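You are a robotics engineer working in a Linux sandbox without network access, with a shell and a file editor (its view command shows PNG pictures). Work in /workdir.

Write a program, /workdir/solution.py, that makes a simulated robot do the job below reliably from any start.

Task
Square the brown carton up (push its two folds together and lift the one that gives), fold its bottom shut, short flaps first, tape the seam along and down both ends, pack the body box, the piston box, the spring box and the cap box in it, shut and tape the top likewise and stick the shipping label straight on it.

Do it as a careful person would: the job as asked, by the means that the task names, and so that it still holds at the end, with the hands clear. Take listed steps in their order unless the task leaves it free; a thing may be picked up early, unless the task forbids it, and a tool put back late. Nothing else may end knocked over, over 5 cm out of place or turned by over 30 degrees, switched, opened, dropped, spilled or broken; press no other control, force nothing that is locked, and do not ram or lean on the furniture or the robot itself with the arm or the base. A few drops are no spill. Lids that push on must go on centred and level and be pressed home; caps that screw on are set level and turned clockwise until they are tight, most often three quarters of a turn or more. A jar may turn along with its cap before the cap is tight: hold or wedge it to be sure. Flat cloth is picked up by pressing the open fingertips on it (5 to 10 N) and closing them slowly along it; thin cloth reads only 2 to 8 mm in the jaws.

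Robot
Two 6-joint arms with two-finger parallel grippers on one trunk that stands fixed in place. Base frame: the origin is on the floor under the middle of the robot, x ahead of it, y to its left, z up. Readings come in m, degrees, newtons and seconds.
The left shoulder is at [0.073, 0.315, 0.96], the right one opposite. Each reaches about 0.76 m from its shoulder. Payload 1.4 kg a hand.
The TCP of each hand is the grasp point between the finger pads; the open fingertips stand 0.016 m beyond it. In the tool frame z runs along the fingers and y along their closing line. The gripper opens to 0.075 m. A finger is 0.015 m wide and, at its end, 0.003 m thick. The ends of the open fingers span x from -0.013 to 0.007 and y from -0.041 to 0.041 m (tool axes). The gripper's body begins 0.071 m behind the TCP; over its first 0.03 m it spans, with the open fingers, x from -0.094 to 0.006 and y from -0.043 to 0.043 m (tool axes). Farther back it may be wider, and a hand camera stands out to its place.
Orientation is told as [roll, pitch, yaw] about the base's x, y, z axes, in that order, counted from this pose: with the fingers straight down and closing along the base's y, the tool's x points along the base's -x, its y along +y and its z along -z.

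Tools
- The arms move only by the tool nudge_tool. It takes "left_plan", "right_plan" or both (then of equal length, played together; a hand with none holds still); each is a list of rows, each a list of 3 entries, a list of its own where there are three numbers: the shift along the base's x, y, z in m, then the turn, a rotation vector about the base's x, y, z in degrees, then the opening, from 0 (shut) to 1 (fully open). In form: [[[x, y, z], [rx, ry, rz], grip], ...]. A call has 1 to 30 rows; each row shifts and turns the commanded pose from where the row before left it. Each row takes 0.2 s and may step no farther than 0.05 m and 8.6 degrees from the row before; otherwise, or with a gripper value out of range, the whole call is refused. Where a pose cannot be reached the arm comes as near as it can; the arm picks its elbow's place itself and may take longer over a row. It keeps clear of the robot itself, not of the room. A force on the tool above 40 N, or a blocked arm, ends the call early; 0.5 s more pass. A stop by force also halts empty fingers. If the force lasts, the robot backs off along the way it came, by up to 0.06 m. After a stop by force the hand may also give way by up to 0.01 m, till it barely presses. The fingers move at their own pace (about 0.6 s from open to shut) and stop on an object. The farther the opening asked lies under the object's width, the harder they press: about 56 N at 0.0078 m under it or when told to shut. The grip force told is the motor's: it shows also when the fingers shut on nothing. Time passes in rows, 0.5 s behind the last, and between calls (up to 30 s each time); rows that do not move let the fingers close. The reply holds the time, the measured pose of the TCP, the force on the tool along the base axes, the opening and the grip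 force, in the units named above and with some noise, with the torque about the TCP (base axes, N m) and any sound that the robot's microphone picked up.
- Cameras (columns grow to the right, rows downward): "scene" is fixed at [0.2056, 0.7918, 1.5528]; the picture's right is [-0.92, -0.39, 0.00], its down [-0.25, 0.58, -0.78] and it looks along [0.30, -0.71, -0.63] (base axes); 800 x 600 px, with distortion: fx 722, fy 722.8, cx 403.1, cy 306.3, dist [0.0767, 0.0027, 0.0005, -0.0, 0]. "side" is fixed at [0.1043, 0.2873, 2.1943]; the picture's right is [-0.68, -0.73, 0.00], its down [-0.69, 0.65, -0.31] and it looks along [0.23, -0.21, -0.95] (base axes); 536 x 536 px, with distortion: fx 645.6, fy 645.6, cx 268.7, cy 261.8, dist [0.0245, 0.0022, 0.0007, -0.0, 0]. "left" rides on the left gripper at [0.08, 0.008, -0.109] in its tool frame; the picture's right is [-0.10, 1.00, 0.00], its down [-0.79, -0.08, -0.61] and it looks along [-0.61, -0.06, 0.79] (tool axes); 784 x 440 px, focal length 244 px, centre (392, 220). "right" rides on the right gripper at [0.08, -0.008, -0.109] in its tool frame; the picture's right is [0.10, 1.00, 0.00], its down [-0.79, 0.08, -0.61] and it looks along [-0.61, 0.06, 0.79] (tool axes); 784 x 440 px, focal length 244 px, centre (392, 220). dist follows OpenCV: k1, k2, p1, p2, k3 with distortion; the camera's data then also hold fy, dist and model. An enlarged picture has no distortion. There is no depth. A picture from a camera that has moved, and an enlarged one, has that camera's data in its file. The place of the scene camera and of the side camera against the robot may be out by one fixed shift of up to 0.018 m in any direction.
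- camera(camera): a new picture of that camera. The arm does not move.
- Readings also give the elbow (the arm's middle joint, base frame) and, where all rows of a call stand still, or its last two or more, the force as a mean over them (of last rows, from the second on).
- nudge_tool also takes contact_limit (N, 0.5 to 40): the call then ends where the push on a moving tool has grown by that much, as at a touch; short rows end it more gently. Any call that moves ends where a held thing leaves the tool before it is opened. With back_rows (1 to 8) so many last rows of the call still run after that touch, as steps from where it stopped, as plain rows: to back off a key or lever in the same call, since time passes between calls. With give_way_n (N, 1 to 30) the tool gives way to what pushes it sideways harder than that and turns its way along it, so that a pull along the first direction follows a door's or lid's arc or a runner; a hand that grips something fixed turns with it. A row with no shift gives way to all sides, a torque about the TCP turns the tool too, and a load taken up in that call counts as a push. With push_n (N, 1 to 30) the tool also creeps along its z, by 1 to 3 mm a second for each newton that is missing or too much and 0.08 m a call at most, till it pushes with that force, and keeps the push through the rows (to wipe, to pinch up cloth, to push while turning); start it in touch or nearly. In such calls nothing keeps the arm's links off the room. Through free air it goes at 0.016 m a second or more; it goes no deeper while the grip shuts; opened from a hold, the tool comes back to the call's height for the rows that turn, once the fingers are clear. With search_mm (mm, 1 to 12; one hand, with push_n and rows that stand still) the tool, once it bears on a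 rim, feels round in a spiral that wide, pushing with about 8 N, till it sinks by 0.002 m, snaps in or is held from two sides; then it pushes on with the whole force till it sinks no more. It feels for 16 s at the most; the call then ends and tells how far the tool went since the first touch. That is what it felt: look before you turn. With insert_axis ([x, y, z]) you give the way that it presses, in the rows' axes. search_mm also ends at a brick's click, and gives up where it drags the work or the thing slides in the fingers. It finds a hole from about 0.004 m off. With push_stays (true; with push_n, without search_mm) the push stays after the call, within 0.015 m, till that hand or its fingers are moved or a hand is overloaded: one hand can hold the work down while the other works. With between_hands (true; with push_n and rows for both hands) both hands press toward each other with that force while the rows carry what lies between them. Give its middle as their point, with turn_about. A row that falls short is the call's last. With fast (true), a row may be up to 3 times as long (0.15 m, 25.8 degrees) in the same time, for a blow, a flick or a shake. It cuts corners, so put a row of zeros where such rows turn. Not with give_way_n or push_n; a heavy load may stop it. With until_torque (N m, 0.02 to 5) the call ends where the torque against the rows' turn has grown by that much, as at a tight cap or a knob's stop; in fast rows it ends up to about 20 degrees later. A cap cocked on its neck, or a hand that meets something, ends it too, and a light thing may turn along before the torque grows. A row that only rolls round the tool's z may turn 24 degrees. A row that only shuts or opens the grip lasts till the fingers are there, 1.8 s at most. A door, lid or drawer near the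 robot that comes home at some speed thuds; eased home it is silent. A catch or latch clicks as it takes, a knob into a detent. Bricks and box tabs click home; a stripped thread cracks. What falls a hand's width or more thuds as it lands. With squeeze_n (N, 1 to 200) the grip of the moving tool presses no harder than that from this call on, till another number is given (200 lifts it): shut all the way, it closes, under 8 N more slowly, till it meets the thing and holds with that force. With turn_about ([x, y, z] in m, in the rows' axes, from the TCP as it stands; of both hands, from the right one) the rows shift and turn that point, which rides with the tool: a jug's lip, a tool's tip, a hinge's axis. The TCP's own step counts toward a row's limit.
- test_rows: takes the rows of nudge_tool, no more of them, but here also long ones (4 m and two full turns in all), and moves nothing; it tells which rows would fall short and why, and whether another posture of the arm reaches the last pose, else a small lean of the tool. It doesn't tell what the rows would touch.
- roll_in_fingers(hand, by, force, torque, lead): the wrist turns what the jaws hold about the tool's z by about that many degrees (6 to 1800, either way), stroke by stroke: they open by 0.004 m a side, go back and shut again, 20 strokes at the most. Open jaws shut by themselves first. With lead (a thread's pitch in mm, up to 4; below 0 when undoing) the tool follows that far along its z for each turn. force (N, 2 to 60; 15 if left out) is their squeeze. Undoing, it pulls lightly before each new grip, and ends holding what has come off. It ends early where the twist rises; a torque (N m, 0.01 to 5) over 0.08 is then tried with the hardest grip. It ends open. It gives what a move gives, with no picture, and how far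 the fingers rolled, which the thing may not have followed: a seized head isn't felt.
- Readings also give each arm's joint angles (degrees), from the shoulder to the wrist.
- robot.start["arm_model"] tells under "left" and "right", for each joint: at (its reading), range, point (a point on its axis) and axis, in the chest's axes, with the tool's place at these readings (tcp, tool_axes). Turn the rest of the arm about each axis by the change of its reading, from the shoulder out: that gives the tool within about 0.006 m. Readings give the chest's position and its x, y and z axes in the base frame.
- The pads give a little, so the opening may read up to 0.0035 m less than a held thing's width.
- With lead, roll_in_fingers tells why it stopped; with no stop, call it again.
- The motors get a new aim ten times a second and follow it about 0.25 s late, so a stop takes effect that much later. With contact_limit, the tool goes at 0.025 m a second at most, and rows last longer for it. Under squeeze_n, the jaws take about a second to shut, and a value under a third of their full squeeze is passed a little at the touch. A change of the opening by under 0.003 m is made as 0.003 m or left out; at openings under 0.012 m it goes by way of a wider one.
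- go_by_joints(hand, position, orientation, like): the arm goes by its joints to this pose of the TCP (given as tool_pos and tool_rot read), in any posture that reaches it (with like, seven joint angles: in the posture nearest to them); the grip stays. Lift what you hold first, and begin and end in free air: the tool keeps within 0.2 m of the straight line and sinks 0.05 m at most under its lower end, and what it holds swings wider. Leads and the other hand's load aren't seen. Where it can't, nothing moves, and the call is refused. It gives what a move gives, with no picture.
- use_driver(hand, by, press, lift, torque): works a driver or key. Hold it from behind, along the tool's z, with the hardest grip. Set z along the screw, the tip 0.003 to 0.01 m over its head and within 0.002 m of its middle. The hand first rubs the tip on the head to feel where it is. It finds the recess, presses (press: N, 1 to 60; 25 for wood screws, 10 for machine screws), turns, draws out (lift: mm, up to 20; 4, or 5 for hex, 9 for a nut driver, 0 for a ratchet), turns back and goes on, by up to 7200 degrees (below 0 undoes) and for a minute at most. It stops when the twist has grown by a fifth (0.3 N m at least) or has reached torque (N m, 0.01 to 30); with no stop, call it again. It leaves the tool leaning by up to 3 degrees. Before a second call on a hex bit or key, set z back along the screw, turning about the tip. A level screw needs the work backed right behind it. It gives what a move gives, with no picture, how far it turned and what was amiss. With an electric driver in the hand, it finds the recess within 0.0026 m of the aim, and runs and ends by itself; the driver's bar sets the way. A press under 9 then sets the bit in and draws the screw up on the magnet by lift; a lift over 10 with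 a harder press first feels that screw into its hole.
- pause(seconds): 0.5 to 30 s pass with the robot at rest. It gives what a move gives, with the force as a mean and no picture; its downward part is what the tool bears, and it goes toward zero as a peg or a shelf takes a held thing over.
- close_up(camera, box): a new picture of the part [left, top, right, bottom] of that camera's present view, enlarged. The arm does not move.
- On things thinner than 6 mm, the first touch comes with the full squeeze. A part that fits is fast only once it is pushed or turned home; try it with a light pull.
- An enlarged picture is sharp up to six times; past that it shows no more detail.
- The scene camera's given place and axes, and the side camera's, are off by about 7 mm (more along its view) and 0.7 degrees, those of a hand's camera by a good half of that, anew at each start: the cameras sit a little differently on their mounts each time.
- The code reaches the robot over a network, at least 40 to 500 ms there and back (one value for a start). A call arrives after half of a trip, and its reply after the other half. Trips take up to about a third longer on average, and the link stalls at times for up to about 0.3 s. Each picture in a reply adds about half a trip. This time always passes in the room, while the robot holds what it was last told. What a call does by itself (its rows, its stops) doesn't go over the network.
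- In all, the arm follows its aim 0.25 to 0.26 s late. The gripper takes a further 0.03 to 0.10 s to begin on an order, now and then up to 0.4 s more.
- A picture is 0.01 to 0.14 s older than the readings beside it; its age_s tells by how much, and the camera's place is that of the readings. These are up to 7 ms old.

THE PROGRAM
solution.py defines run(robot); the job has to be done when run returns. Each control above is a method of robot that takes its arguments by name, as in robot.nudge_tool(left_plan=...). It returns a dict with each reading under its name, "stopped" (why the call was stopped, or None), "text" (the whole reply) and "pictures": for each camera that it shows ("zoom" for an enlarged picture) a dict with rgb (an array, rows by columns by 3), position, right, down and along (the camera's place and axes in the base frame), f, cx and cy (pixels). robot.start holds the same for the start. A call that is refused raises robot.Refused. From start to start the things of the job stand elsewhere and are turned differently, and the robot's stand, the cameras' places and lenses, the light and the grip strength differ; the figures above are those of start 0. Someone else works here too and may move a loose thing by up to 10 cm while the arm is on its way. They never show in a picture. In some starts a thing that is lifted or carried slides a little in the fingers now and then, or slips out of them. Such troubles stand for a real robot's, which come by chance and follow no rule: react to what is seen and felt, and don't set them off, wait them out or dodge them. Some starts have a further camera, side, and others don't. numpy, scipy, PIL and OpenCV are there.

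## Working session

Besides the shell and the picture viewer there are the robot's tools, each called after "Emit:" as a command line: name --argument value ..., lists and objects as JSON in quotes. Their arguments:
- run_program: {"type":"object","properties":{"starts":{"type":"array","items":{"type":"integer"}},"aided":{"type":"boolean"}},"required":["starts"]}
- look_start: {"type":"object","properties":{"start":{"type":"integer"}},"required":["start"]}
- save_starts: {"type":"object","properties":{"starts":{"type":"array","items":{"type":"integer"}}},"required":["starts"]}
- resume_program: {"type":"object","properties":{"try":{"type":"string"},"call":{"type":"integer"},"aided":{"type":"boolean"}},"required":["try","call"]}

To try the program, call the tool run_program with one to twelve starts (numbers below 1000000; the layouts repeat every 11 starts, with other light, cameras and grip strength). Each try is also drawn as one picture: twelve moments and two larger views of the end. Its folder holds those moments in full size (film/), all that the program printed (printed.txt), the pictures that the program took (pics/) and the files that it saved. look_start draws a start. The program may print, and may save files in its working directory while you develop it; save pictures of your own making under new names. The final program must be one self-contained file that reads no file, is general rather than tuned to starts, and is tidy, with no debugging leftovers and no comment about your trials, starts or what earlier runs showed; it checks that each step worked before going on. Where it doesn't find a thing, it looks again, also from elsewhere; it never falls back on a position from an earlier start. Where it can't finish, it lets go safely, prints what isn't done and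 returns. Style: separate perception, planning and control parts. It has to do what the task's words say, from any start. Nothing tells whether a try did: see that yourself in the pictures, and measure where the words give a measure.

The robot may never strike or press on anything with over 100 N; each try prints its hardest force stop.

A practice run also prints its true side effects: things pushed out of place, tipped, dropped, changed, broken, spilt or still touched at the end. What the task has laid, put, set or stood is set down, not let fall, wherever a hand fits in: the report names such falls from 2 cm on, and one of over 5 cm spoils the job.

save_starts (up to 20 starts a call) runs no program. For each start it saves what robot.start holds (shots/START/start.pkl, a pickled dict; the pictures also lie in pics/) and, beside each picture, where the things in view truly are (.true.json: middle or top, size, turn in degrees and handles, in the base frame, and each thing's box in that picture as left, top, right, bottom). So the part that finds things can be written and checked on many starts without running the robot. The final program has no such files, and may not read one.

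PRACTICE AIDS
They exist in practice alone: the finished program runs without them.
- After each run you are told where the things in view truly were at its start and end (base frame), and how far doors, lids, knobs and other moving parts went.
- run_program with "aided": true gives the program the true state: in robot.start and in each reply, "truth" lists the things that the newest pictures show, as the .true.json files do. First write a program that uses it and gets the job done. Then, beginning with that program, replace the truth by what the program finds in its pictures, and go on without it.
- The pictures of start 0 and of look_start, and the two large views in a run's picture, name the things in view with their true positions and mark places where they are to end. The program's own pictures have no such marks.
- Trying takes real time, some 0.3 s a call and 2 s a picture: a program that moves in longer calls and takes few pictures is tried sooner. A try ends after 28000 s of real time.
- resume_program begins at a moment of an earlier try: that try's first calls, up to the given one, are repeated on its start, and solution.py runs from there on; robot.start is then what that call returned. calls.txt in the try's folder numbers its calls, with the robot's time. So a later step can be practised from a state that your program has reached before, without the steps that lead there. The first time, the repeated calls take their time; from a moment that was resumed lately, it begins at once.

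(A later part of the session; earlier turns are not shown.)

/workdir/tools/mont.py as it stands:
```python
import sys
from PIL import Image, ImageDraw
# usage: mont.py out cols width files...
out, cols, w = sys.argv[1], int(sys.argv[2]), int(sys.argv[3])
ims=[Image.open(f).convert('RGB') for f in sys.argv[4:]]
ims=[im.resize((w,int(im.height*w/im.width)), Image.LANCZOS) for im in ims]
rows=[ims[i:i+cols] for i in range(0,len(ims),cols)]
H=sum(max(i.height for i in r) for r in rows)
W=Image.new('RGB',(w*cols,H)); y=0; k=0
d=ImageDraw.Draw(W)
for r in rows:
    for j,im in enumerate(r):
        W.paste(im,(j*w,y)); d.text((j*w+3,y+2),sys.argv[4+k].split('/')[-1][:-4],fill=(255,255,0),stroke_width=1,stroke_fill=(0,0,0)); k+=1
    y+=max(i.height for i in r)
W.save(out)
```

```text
truly, at the start (base frame, m): brown carton middle [0.403, 0.165, 0.742], turned -90.0 degrees; body box middle [0.337, 0.437, 0.762], turned -88.0 degrees; brown carton inside top [0.361, 0.165, 0.818], turned -90.0 degrees; piston box middle [0.337, 0.349, 0.762], turned -93.0 degrees; spring box middle [0.459, 0.437, 0.762], turned -91.0 degrees; cap box middle [0.459, 0.349, 0.762], turned -87.0 degrees; shipping label middle [0.377, -0.33, 0.815], turned -90.0 degrees; brown carton back bottom flap middle [0.317, 0.015, 0.751], turned to 0.0 degrees (shut 90.0, open 0.0); brown carton back wall middle [0.403, 0.015, 0.751], turned to 178.0 degrees (shut 90.0, open 0.0); brown carton front bottom flap middle [0.317, 0.165, 0.742], turned to 0.0 degrees (shut 90.0, open 0.0); brown carton left bottom flap middle [0.321, 0.195, 0.748], turned to 0.0 degrees (shut 90.0, open 0.0); grey goods tray middle [0.398, 0.393, 0.745], turned -90.0 degrees; brown carton left wall middle [0.403, 0.195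, 0.748], turned to 2.0 degrees (shut 90.0, open 0.0); brown carton back top flap middle [0.49, 0.015, 0.751], turned to 0.0 degrees (shut 90.0, open 0.0); brown carton front top flap middle [0.49, 0.165, 0.742], turned to 0.0 degrees (shut 90.0, open 0.0); brown carton left top flap middle [0.486, 0.195, 0.748], turned to 0.0 degrees (shut 90.0, open 0.0)
truly, at the end (base frame, m): brown carton middle [0.403, 0.165, 0.742], turned -90.0 degrees; body box middle [0.337, 0.437, 0.762], turned -88.0 degrees; brown carton inside top [0.361, 0.165, 0.818], turned -90.0 degrees; piston box middle [0.337, 0.349, 0.762], turned -93.0 degrees; spring box middle [0.459, 0.437, 0.762], turned -91.0 degrees; cap box middle [0.459, 0.349, 0.762], turned -87.0 degrees; shipping label middle [0.377, -0.33, 0.815], turned -90.0 degrees; label feeder middle [0.403, -0.33, 0.777], turned -90.0 degrees; grey goods tray middle [0.398, 0.393, 0.745], turned -90.0 degrees; brown carton left bottom flap middle [0.321, 0.195, 0.748], turned to 0.0 degrees (shut 90.0, open 0.0); brown carton left wall middle [0.403, 0.195, 0.748], turned to 2.0 degrees (shut 90.0, open 0.0); brown carton front bottom flap middle [0.317, 0.165, 0.742], turned to 0.0 degrees (shut 90.0, open 0.0); red tape gun middle [0.443, -0.185, 0.769], turned 0.0 degrees; brown carton left top flap middle [0.486, 0.195, 0.748], turned to 0.0 degrees (shut 90.0, open 0.0); brown carton front top flap middle [0.49, 0.165, 0.742], turned to 0.0 degrees (shut 90.0, open 0.0); blue t-shirt middle [0.602, -0.419, 0.78], its own corners (two of the hem, then the upper outer ends) [[0.646, -0.478, 0.745], [0.598, -0.442, 0.745], [0.609, -0.32, 0.745], [0.685, -0.458, 0.745]], the middle of its top edge [0.595, -0.394, 0.801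], 17% lying open
truly, parts that move: brown carton back bottom flap turns from 90 (shut) to 0 (open) degrees: 0 at the start, 0 to 0 on the way, 0 at the end; brown carton back wall turns from 90 (shut) to 0 (open) degrees: 178 at the start, 178 to 178 on the way, 178 at the end; brown carton front bottom flap turns from 90 (shut) to 0 (open) degrees: 0 at the start, 0 to 0 on the way, 0 at the end; brown carton left bottom flap turns from 90 (shut) to 0 (open) degrees: 0 at the start, 0 to 0 on the way, 0 at the end; brown carton left wall turns from 90 (shut) to 0 (open) degrees: 2 at the start, 2 to 2 on the way, 2 at the end; brown carton back top flap turns from 90 (shut) to 0 (open) degrees: 0 at the start, 0 to 0 on the way, 0 at the end; brown carton front top flap turns from 90 (shut) to 0 (open) degrees: 0 at the start, 0 to 0 on the way, 0 at the end; brown carton left top flap turns from 90 (shut) to 0 (open) degrees: 0 at the start, 0 to 0 on the way, 0 at the end

start 7: the program ran to its end; ended at 147 s after 65 calls; force stops 0; side effects: none; picture: runs/067_start7/film.png
truly, at the start (base frame, m): brown carton middle [0.422, 0.057, 0.742], turned -72.0 degrees; body box middle [0.387, 0.341, 0.762], turned -89.0 degrees; brown carton inside top [0.382, 0.043, 0.818], turned -72.0 degrees; piston box middle [0.385, 0.253, 0.762], turned -94.0 degrees; spring box middle [0.509, 0.339, 0.762], turned -92.0 degrees; cap box middle [0.507, 0.251, 0.762], turned -88.0 degrees; shipping label middle [0.429, -0.471, 0.815], turned -83.0 degrees; brown carton front bottom flap middle [0.34, 0.03, 0.742], turned to 0.0 degrees (shut 90.0, open 0.0); brown carton left bottom flap middle [0.335, 0.059, 0.748], turned to 0.0 degrees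 (shut 90.0, open 0.0); brown carton back bottom flap middle [0.387, -0.113, 0.751], turned to 0.0 degrees (shut 90.0, open 0.0); brown carton left wall middle [0.413, 0.085, 0.748], turned to 2.0 degrees (shut 90.0, open 0.0); brown carton back wall middle [0.469, -0.086, 0.751], turned to 178.0 degrees (shut 90.0, open 0.0); grey goods tray middle [0.447, 0.296, 0.745], turned -91.0 degrees; brown carton left top flap middle [0.491, 0.111, 0.748], turned to 0.0 degrees (shut 90.0, open 0.0); brown carton front top flap middle [0.504, 0.084, 0.742], turned to 0.0 degrees (shut 90.0, open 0.0); brown carton back top flap middle [0.551, -0.059, 0.751], turned to 0.0 degrees (shut 90.0, open 0.0)
truly, at the end (base frame, m): brown carton middle [0.422, 0.057, 0.742], turned -72.0 degrees; body box middle [0.387, 0.341, 0.762], turned -89.0 degrees; brown carton inside top [0.382, 0.043, 0.818], turned -72.0 degrees; piston box middle [0.385, 0.253, 0.762], turned -94.0 degrees; spring box middle [0.509, 0.339, 0.762], turned -92.0 degrees; cap box middle [0.507, 0.251, 0.762], turned -88.0 degrees; shipping label middle [0.429, -0.471, 0.815], turned -83.0 degrees; label feeder middle [0.455, -0.467, 0.777], turned -83.0 degrees; red tape gun middle [0.457, -0.293, 0.769], turned -1.0 degrees; grey goods tray middle [0.447, 0.296, 0.745], turned -91.0 degrees; brown carton right bottom flap middle [0.4, -0.14, 0.744], turned to -0.0 degrees (shut 90.0, open 0.0); brown carton back bottom flap middle [0.387, -0.113, 0.751], turned to 0.0 degrees (shut 90.0, open 0.0); brown carton left wall middle [0.413, 0.085, 0.748], turned to 2.0 degrees (shut 90.0, open 0.0); brown carton left bottom flap middle [0.335, 0.059, 0.748], turned to 0.0 degrees (shut 90.0, open 0.0);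 brown carton left top flap middle [0.491, 0.111, 0.748], turned to 0.0 degrees (shut 90.0, open 0.0); brown carton back wall middle [0.469, -0.086, 0.751], turned to 178.0 degrees (shut 90.0, open 0.0)
truly, parts that move: brown carton front bottom flap turns from 90 (shut) to 0 (open) degrees: 0 at the start, 0 to 0 on the way, 0 at the end; brown carton left bottom flap turns from 90 (shut) to 0 (open) degrees: 0 at the start, 0 to 0 on the way, 0 at the end; brown carton back bottom flap turns from 90 (shut) to 0 (open) degrees: 0 at the start, 0 to 0 on the way, 0 at the end; brown carton left wall turns from 90 (shut) to 0 (open) degrees: 2 at the start, 2 to 2 on the way, 2 at the end; brown carton back wall turns from 90 (shut) to 0 (open) degrees: 178 at the start, 178 to 178 on the way, 178 at the end; brown carton left top flap turns from 90 (shut) to 0 (open) degrees: 0 at the start, 0 to 0 on the way, 0 at the end; brown carton front top flap turns from 90 (shut) to 0 (open) degrees: 0 at the start, 0 to 0 on the way, 0 at the end; brown carton back top flap turns from 90 (shut) to 0 (open) degrees: 0 at the start, 0 to 0 on the way, 0 at the end

start 8: the program ran to its end; ended at 147 s after 65 calls; force stops 0; side effects: none; picture: runs/067_start8/film.png
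truly, at the start (base frame, m): brown carton middle [0.455, 0.102, 0.742], turned -72.0 degrees; body box middle [0.437, 0.387, 0.762], turned -88.0 degrees; brown carton inside top [0.415, 0.089, 0.818], turned -72.0 degrees; piston box middle [0.437, 0.299, 0.762], turned -93.0 degrees; spring box middle [0.559, 0.387, 0.762], turned -91.0 degrees; cap box middle [0.559, 0.299, 0.762], turned -87.0 degrees; shipping label middle [0.434, -0.424, 0.815], turned -98.0 degrees; brown carton back bottom flap middle [0.418, -0.067, 0.751], turned to 0.0 degrees (shut 90.0, open 0.0); brown carton front bottom flap middle [0.373, 0.076, 0.742], turned to 0.0 degrees (shut 90.0, open 0.0); brown carton left bottom flap middle [0.368, 0.105, 0.748], turned to 0.0 degrees (shut 90.0, open 0.0); brown carton back wall middle [0.5, -0.041, 0.751], turned to 178.0 degrees (shut 90.0, open 0.0); brown carton left wall middle [0.446, 0.13, 0.748], turned to 2.0 degrees (shut 90.0, open 0.0); red tape gun middle [0.522, -0.212, 0.769], turned 10.0 degrees; brown carton back top flap middle [0.583, -0.015, 0.751], turned to 0.0 degrees (shut 90.0, open 0.0); brown carton front top flap middle [0.538, 0.128, 0.742], turned to 0.0 degrees (shut 90.0, open 0.0); brown carton left top flap middle [0.525, 0.155, 0.748], turned to 0.0 degrees (shut 90.0, open 0.0)
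truly, at the end (base frame, m): brown carton middle [0.455, 0.102, 0.742], turned -72.0 degrees; body box middle [0.437, 0.387, 0.762], turned -88.0 degrees; brown carton inside top [0.415, 0.089, 0.818], turned -72.0 degrees; piston box middle [0.437, 0.299, 0.762], turned -93.0 degrees; spring box middle [0.559, 0.387, 0.762], turned -91.0 degrees; cap box middle [0.559, 0.299, 0.762], turned -87.0 degrees; shipping label middle [0.434, -0.424, 0.815], turned -98.0 degrees; label feeder middle [0.46, -0.428, 0.777], turned -98.0 degrees; grey goods tray middle [0.498, 0.343, 0.745], turned -90.0 degrees; brown carton left bottom flap middle [0.368, 0.105, 0.748], turned to 0.0 degrees (shut 90.0, open 0.0); red tape gun middle [0.522, -0.212, 0.769], turned 10.0 degrees; brown carton left wall middle [0.446, 0.13, 0.748], turned to 2.0 degrees (shut 90.0, open 0.0); brown carton right bottom flap middle [0.431, -0.095, 0.744], turned to -0.0 degrees (shut 90.0, open 0.0); brown carton front bottom flap middle [0.373, 0.076, 0.742], turned to 0.0 degrees (shut 90.0, open 0.0); brown carton left top flap middle [0.525, 0.155, 0.748], turned to 0.0 degrees (shut 90.0, open 0.0); brown carton back bottom flap middle [0.418, -0.067, 0.751], turned to 0.0 degrees (shut 90.0, open 0.0)
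truly, parts that move: brown carton back bottom flap turns from 90 (shut) to 0 (open) degrees: 0 at the start, 0 to 0 on the way, 0 at the end; brown carton front bottom flap turns from 90 (shut) to 0 (open) degrees: 0 at the start, 0 to 0 on the way, 0 at the end; brown carton left bottom flap turns from 90 (shut) to 0 (open) degrees: 0 at the start, 0 to 0 on the way, 0 at the end; brown carton back wall turns from 90 (shut) to 0 (open) degrees: 178 at the start, 178 to 178 on the way, 178 at the end; brown carton left wall turns from 90 (shut) to 0 (open) degrees: 2 at the start, 2 to 2 on the way, 2 at the end; brown carton back top flap turns from 90 (shut) to 0 (open) degrees: 0 at the start, 0 to 0 on the way, 0 at the end; brown carton front top flap turns from 90 (shut) to 0 (open) degrees: 0 at the start, 0 to 0 on the way, 0 at the end; brown carton left top flap turns from 90 (shut) to 0 (open) degrees: 0 at the start, 0 to 0 on the way, 0 at the end

start 9: the program ran to its end; ended at 140 s after 63 calls; force stops 0; side effects: none; picture: runs/067_start9/film.png
truly, at the start (base frame, m): brown carton middle [0.478, 0.003, 0.742], turned -99.0 degrees; body box middle [0.437, 0.287, 0.762], turned -88.0 degrees; brown carton inside top [0.436, 0.01, 0.818], turned -99.0 degrees; piston box middle [0.437, 0.199, 0.762], turned -93.0 degrees; spring box middle [0.559, 0.287, 0.762], turned -91.0 degrees; cap box middle [0.559, 0.199, 0.762], turned -87.0 degrees; shipping label middle [0.425, -0.48, 0.815], turned -107.0 degrees; brown carton back bottom flap middle [0.37, -0.132, 0.751], turned to 0.0 degrees (shut 90.0, open 0.0); brown carton right bottom flap middle [0.369, -0.162, 0.744], turned to -0.0 degrees (shut 90.0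, open 0.0); brown carton front bottom flap middle [0.392, 0.016, 0.742], turned to 0.0 degrees (shut 90.0, open 0.0); brown carton left bottom flap middle [0.401, 0.046, 0.748], turned to 0.0 degrees (shut 90.0, open 0.0); brown carton back wall middle [0.455, -0.145, 0.751], turned to 178.0 degrees (shut 90.0, open 0.0); brown carton left wall middle [0.482, 0.033, 0.748], turned to 2.0 degrees (shut 90.0, open 0.0); brown carton back top flap middle [0.54, -0.158, 0.751], turned to 0.0 degrees (shut 90.0, open 0.0); brown carton front top flap middle [0.563, -0.01, 0.742], turned to 0.0 degrees (shut 90.0, open 0.0); brown carton left top flap middle [0.564, 0.021, 0.748], turned to 0.0 degrees (shut 90.0, open 0.0)
truly, at the end (base frame, m): brown carton middle [0.478, 0.003, 0.742], turned -99.0 degrees; body box middle [0.437, 0.287, 0.762], turned -88.0 degrees; brown carton inside top [0.436, 0.01, 0.818], turned -99.0 degrees; piston box middle [0.437, 0.199, 0.762], turned -93.0 degrees; spring box middle [0.559, 0.287, 0.762], turned -91.0 degrees; cap box middle [0.559, 0.199, 0.762], turned -87.0 degrees; shipping label middle [0.425, -0.48, 0.815], turned -107.0 degrees; label feeder middle [0.45, -0.487, 0.777], turned -107.0 degrees; brown carton right bottom flap middle [0.369, -0.162, 0.744], turned to -0.0 degrees (shut 90.0, open 0.0); grey goods tray middle [0.498, 0.243, 0.745], turned -90.0 degrees; brown carton back bottom flap middle [0.37, -0.132, 0.751], turned to 0.0 degrees (shut 90.0, open 0.0); brown carton right wall middle [0.45, -0.175, 0.744], turned to 2.0 degrees (shut 90.0, open 0.0); brown carton back wall middle [0.455, -0.145, 0.751], turned to 178.0 degrees (shut 90.0, open 0.0); red tape gun middle [0.573, -0.308, 0.769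], turned -2.0 degrees; brown carton right top flap middle [0.532, -0.187, 0.744], turned to -0.0 degrees (shut 90.0, open 0.0); brown carton back top flap middle [0.54, -0.158, 0.751], turned to 0.0 degrees (shut 90.0, open 0.0)
truly, parts that move: brown carton back bottom flap turns from 90 (shut) to 0 (open) degrees: 0 at the start, 0 to 0 on the way, 0 at the end; brown carton right bottom flap turns from 90 (shut) to 0 (open) degrees: -0 at the start, -0 to -0 on the way, -0 at the end; brown carton front bottom flap turns from 90 (shut) to 0 (open) degrees: 0 at the start, 0 to 0 on the way, 0 at the end; brown carton left bottom flap turns from 90 (shut) to 0 (open) degrees: 0 at the start, 0 to 0 on the way, 0 at the end; brown carton back wall turns from 90 (shut) to 0 (open) degrees: 178 at the start, 178 to 178 on the way, 178 at the end; brown carton left wall turns from 90 (shut) to 0 (open) degrees: 2 at the start, 2 to 2 on the way, 2 at the end; brown carton back top flap turns from 90 (shut) to 0 (open) degrees: 0 at the start, 0 to 0 on the way, 0 at the end; brown carton front top flap turns from 90 (shut) to 0 (open) degrees: 0 at the start, 0 to 0 on the way, 0 at the end

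start 10: the program ran to its end; ended at 128 s after 63 calls; force stops 0; side effects: none; picture: runs/067_start10/film.png
truly, at the start (base frame, m): brown carton middle [0.505, 0.207, 0.742], turned -66.0 degrees; body box middle [0.44, 0.49, 0.762], turned -88.0 degrees; brown carton inside top [0.466, 0.19, 0.818], turned -66.0 degrees; piston box middle [0.439, 0.402, 0.762], turned -93.0 degrees; spring box middle [0.562, 0.489, 0.762], turned -91.0 degrees; cap box middle [0.561, 0.401, 0.762], turned -87.0 degrees; shipping label middle [0.437, -0.316, 0.815], turned -106.0 degrees; brown carton back bottom flap middle [0.486, 0.035, 0.751], turned to 0.0 degrees (shut 90.0, open 0.0); brown carton front bottom flap middle [0.426, 0.172, 0.742], turned to 0.0 degrees (shut 90.0, open 0.0); brown carton left bottom flap middle [0.417, 0.201, 0.748], turned to 0.0 degrees (shut 90.0, open 0.0); brown carton right bottom flap middle [0.501, 0.009, 0.744], turned to -0.0 degrees (shut 90.0, open 0.0); brown carton back wall middle [0.565, 0.069, 0.751], turned to 178.0 degrees (shut 90.0, open 0.0); brown carton left wall middle [0.493, 0.234, 0.748], turned to 2.0 degrees (shut 90.0, open 0.0); red tape gun middle [0.576, -0.1, 0.769], turned 0.0 degrees; brown carton back top flap middle [0.644, 0.104, 0.751], turned to 0.0 degrees (shut 90.0, open 0.0); brown carton left top flap middle [0.568, 0.267, 0.748], turned to 0.0 degrees (shut 90.0, open 0.0)
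truly, at the end (base frame, m): brown carton middle [0.505, 0.207, 0.742], turned -66.0 degrees; body box middle [0.44, 0.49, 0.762], turned -88.0 degrees; brown carton inside top [0.466, 0.19, 0.818], turned -66.0 degrees; piston box middle [0.439, 0.402, 0.762], turned -93.0 degrees; spring box middle [0.562, 0.489, 0.762], turned -91.0 degrees; cap box middle [0.561, 0.401, 0.762], turned -87.0 degrees; shipping label middle [0.437, -0.316, 0.815], turned -106.0 degrees; label feeder middle [0.462, -0.323, 0.777], turned -106.0 degrees; brown carton left bottom flap middle [0.417, 0.201, 0.748], turned to 0.0 degrees (shut 90.0, open 0.0); grey goods tray middle [0.5, 0.445, 0.745], turned -90.0 degrees; brown carton left wall middle [0.493, 0.234, 0.748], turned to 2.0 degrees (shut 90.0, open 0.0); brown carton front bottom flap middle [0.426, 0.172, 0.742], turned to 0.0 degrees (shut 90.0, open 0.0); brown carton left top flap middle [0.568, 0.267, 0.748], turned to 0.0 degrees (shut 90.0, open 0.0); brown carton front top flap middle [0.584, 0.241, 0.742], turned to 0.0 degrees (shut 90.0, open 0.0)
truly, parts that move: brown carton back bottom flap turns from 90 (shut) to 0 (open) degrees: 0 at the start, 0 to 0 on the way, 0 at the end; brown carton front bottom flap turns from 90 (shut) to 0 (open) degrees: 0 at the start, 0 to 0 on the way, 0 at the end; brown carton left bottom flap turns from 90 (shut) to 0 (open) degrees: 0 at the start, 0 to 0 on the way, 0 at the end; brown carton right bottom flap turns from 90 (shut) to 0 (open) degrees: -0 at the start, -0 to -0 on the way, -0 at the end; brown carton back wall turns from 90 (shut) to 0 (open) degrees: 178 at the start, 178 to 178 on the way, 178 at the end; brown carton left wall turns from 90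 (shut) to 0 (open) degrees: 2 at the start, 2 to 2 on the way, 2 at the end; brown carton back top flap turns from 90 (shut) to 0 (open) degrees: 0 at the start, 0 to 0 on the way, 0 at the end; brown carton left top flap turns from 90 (shut) to 0 (open) degrees: 0 at the start, 0 to 0 on the way, 0 at the end

start 17: the program ran to its end; ended at 138 s after 65 calls; force stops 0; side effects: none; picture: runs/067_start17/film.png
truly, at the start (base frame, m): brown carton middle [0.403, 0.165, 0.742], turned -90.0 degrees; body box middle [0.337, 0.437, 0.762], turned -88.0 degrees; brown carton inside top [0.361, 0.165, 0.818], turned -90.0 degrees; piston box middle [0.337, 0.349, 0.762], turned -93.0 degrees; spring box middle [0.459, 0.437, 0.762], turned -91.0 degrees; cap box middle [0.459, 0.349, 0.762], turned -87.0 degrees; shipping label middle [0.377, -0.33, 0.815], turned -90.0 degrees; label feeder middle [0.403, -0.33, 0.777], turned -90.0 degrees; red tape gun middle [0.443, -0.185, 0.769], turned 0.0 degrees; grey goods tray middle [0.398, 0.393, 0.745], turned -90.0 degrees; blue t-shirt middle [0.602, -0.419, 0.78], its own corners (two of the hem, then the upper outer ends) [[0.646, -0.478, 0.745], [0.598, -0.442, 0.745], [0.609, -0.32, 0.745], [0.685, -0.458, 0.745]], the middle of its top edge [0.595, -0.394, 0.801], 17% lying open; shirt basket middle [0.6, -0.415, 0.765], turned -90.0 degrees; brown carton left bottom flap middle [0.321, 0.195, 0.748], turned to 0.0 degrees (shut 90.0, open 0.0); brown carton left wall middle [0.403, 0.195, 0.748], turned to 2.0 degrees (shut 90.0, open 0.0); brown carton front bottom flap middle [0.317, 0.165, 0.742], turned to 0.0 degrees (shut 90.0, open 0.0); brown carton right bottom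 flap middle [0.321, -0.015, 0.744], turned to -0.0 degrees (shut 90.0, open 0.0)
truly, at the end (base frame, m): body box middle [0.337, 0.437, 0.762], turned -88.0 degrees; brown carton inside top [0.361, 0.165, 0.818], turned -90.0 degrees; piston box middle [0.337, 0.349, 0.762], turned -93.0 degrees; spring box middle [0.459, 0.437, 0.762], turned -91.0 degrees; cap box middle [0.459, 0.349, 0.762], turned -87.0 degrees; shipping label middle [0.377, -0.33, 0.815], turned -90.0 degrees; label feeder middle [0.403, -0.33, 0.777], turned -90.0 degrees; grey goods tray middle [0.398, 0.393, 0.745], turned -90.0 degrees; brown carton left bottom flap middle [0.321, 0.195, 0.748], turned to 0.0 degrees (shut 90.0, open 0.0); brown carton left wall middle [0.403, 0.195, 0.748], turned to 2.0 degrees (shut 90.0, open 0.0); brown carton front bottom flap middle [0.317, 0.165, 0.742], turned to 0.0 degrees (shut 90.0, open 0.0); red tape gun middle [0.443, -0.185, 0.769], turned 0.0 degrees; brown carton left top flap middle [0.486, 0.195, 0.748], turned to 0.0 degrees (shut 90.0, open 0.0); brown carton front top flap middle [0.49, 0.165, 0.742], turned to 0.0 degrees (shut 90.0, open 0.0); blue t-shirt middle [0.602, -0.419, 0.78], its own corners (two of the hem, then the upper outer ends) [[0.646, -0.478, 0.745], [0.598, -0.442, 0.745], [0.609, -0.32, 0.745], [0.685, -0.458, 0.745]], the middle of its top edge [0.595, -0.394, 0.801], 17% lying open; shirt basket middle [0.6, -0.415, 0.765], turned -90.0 degrees
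truly, parts that move: brown carton left bottom flap turns from 90 (shut) to 0 (open) degrees: 0 at the start, 0 to 0 on the way, 0 at the end; brown carton left wall turns from 90 (shut) to 0 (open) degrees: 2 at the start, 2 to 2 on the way, 2 at the end; brown carton front bottom flap turns from 90 (shut) to 0 (open) degrees: 0 at the start, 0 to 0 on the way, 0 at the end; brown carton right bottom flap turns from 90 (shut) to 0 (open) degrees: -0 at the start, -0 to -0 on the way, -0 at the end; brown carton left top flap turns from 90 (shut) to 0 (open) degrees: 0 at the start, 0 to 0 on the way, 0 at the end; brown carton front top flap turns from 90 (shut) to 0 (open) degrees: 0 at the start, 0 to 0 on the way, 0 at the end; brown carton back top flap turns from 90 (shut) to 0 (open) degrees: 0 at the start, 0 to 0 on the way, 0 at the end; brown carton right top flap turns from 90 (shut) to 0 (open) degrees: -0 at the start, -0 to -0 on the way, -0 at the end
```

```bash
cd /workdir; head -8 runs/067_start5/log.txt | cut -c1-600; grep -h "!" runs/067_start*/log.txt | cut -c1-200 | head -20; grep creep runs/067_start5/log.txt | head -12 | tr '\n' ' '; python3 tools/mont.py tmp/m.png 4 392 runs/067_start7/v*_left.png runs/067_start7/v03_right.png
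```

```text
1 run t4 L 298 360 1032 e -2 -0 2/-0 -0 0 F -0 0 0 w75 | R 298 -358 1031 e -2 2 1/-0 -0 0 F 1 0 0 w75
['stopped', 'text', 'taken', 'truth', 'pictures'] ['position', 'right', 'down', 'along', 'f', 'cx', 'cy', 'fy', 'dist', 'model', 'age_s', 'rgb']
   plan survey left 561
6 run t9 L 436 259 1019 e 0 -1 -0/0 0 0 F -2 1 -1 w75
8 run t12 L 319 107 1021 e 0 0 -0/-0 -0 0 F 0 -1 -0 w75
10 run t16 L 370 343 1013 e -0 -2 3/0 -0 -0 F 1 -1 0 w75
12 run t20 L 445 251 834 e -1 -0 -2/0 1 0 F -2 1 -0 w75
14 run t23 L 442 395 924 e -2 -1 -5/-0 1 -0 F 0 -0 1 w75
   !! margin 1 left 1.8 [-20. -20. 111.  63.  73. -31.]
```

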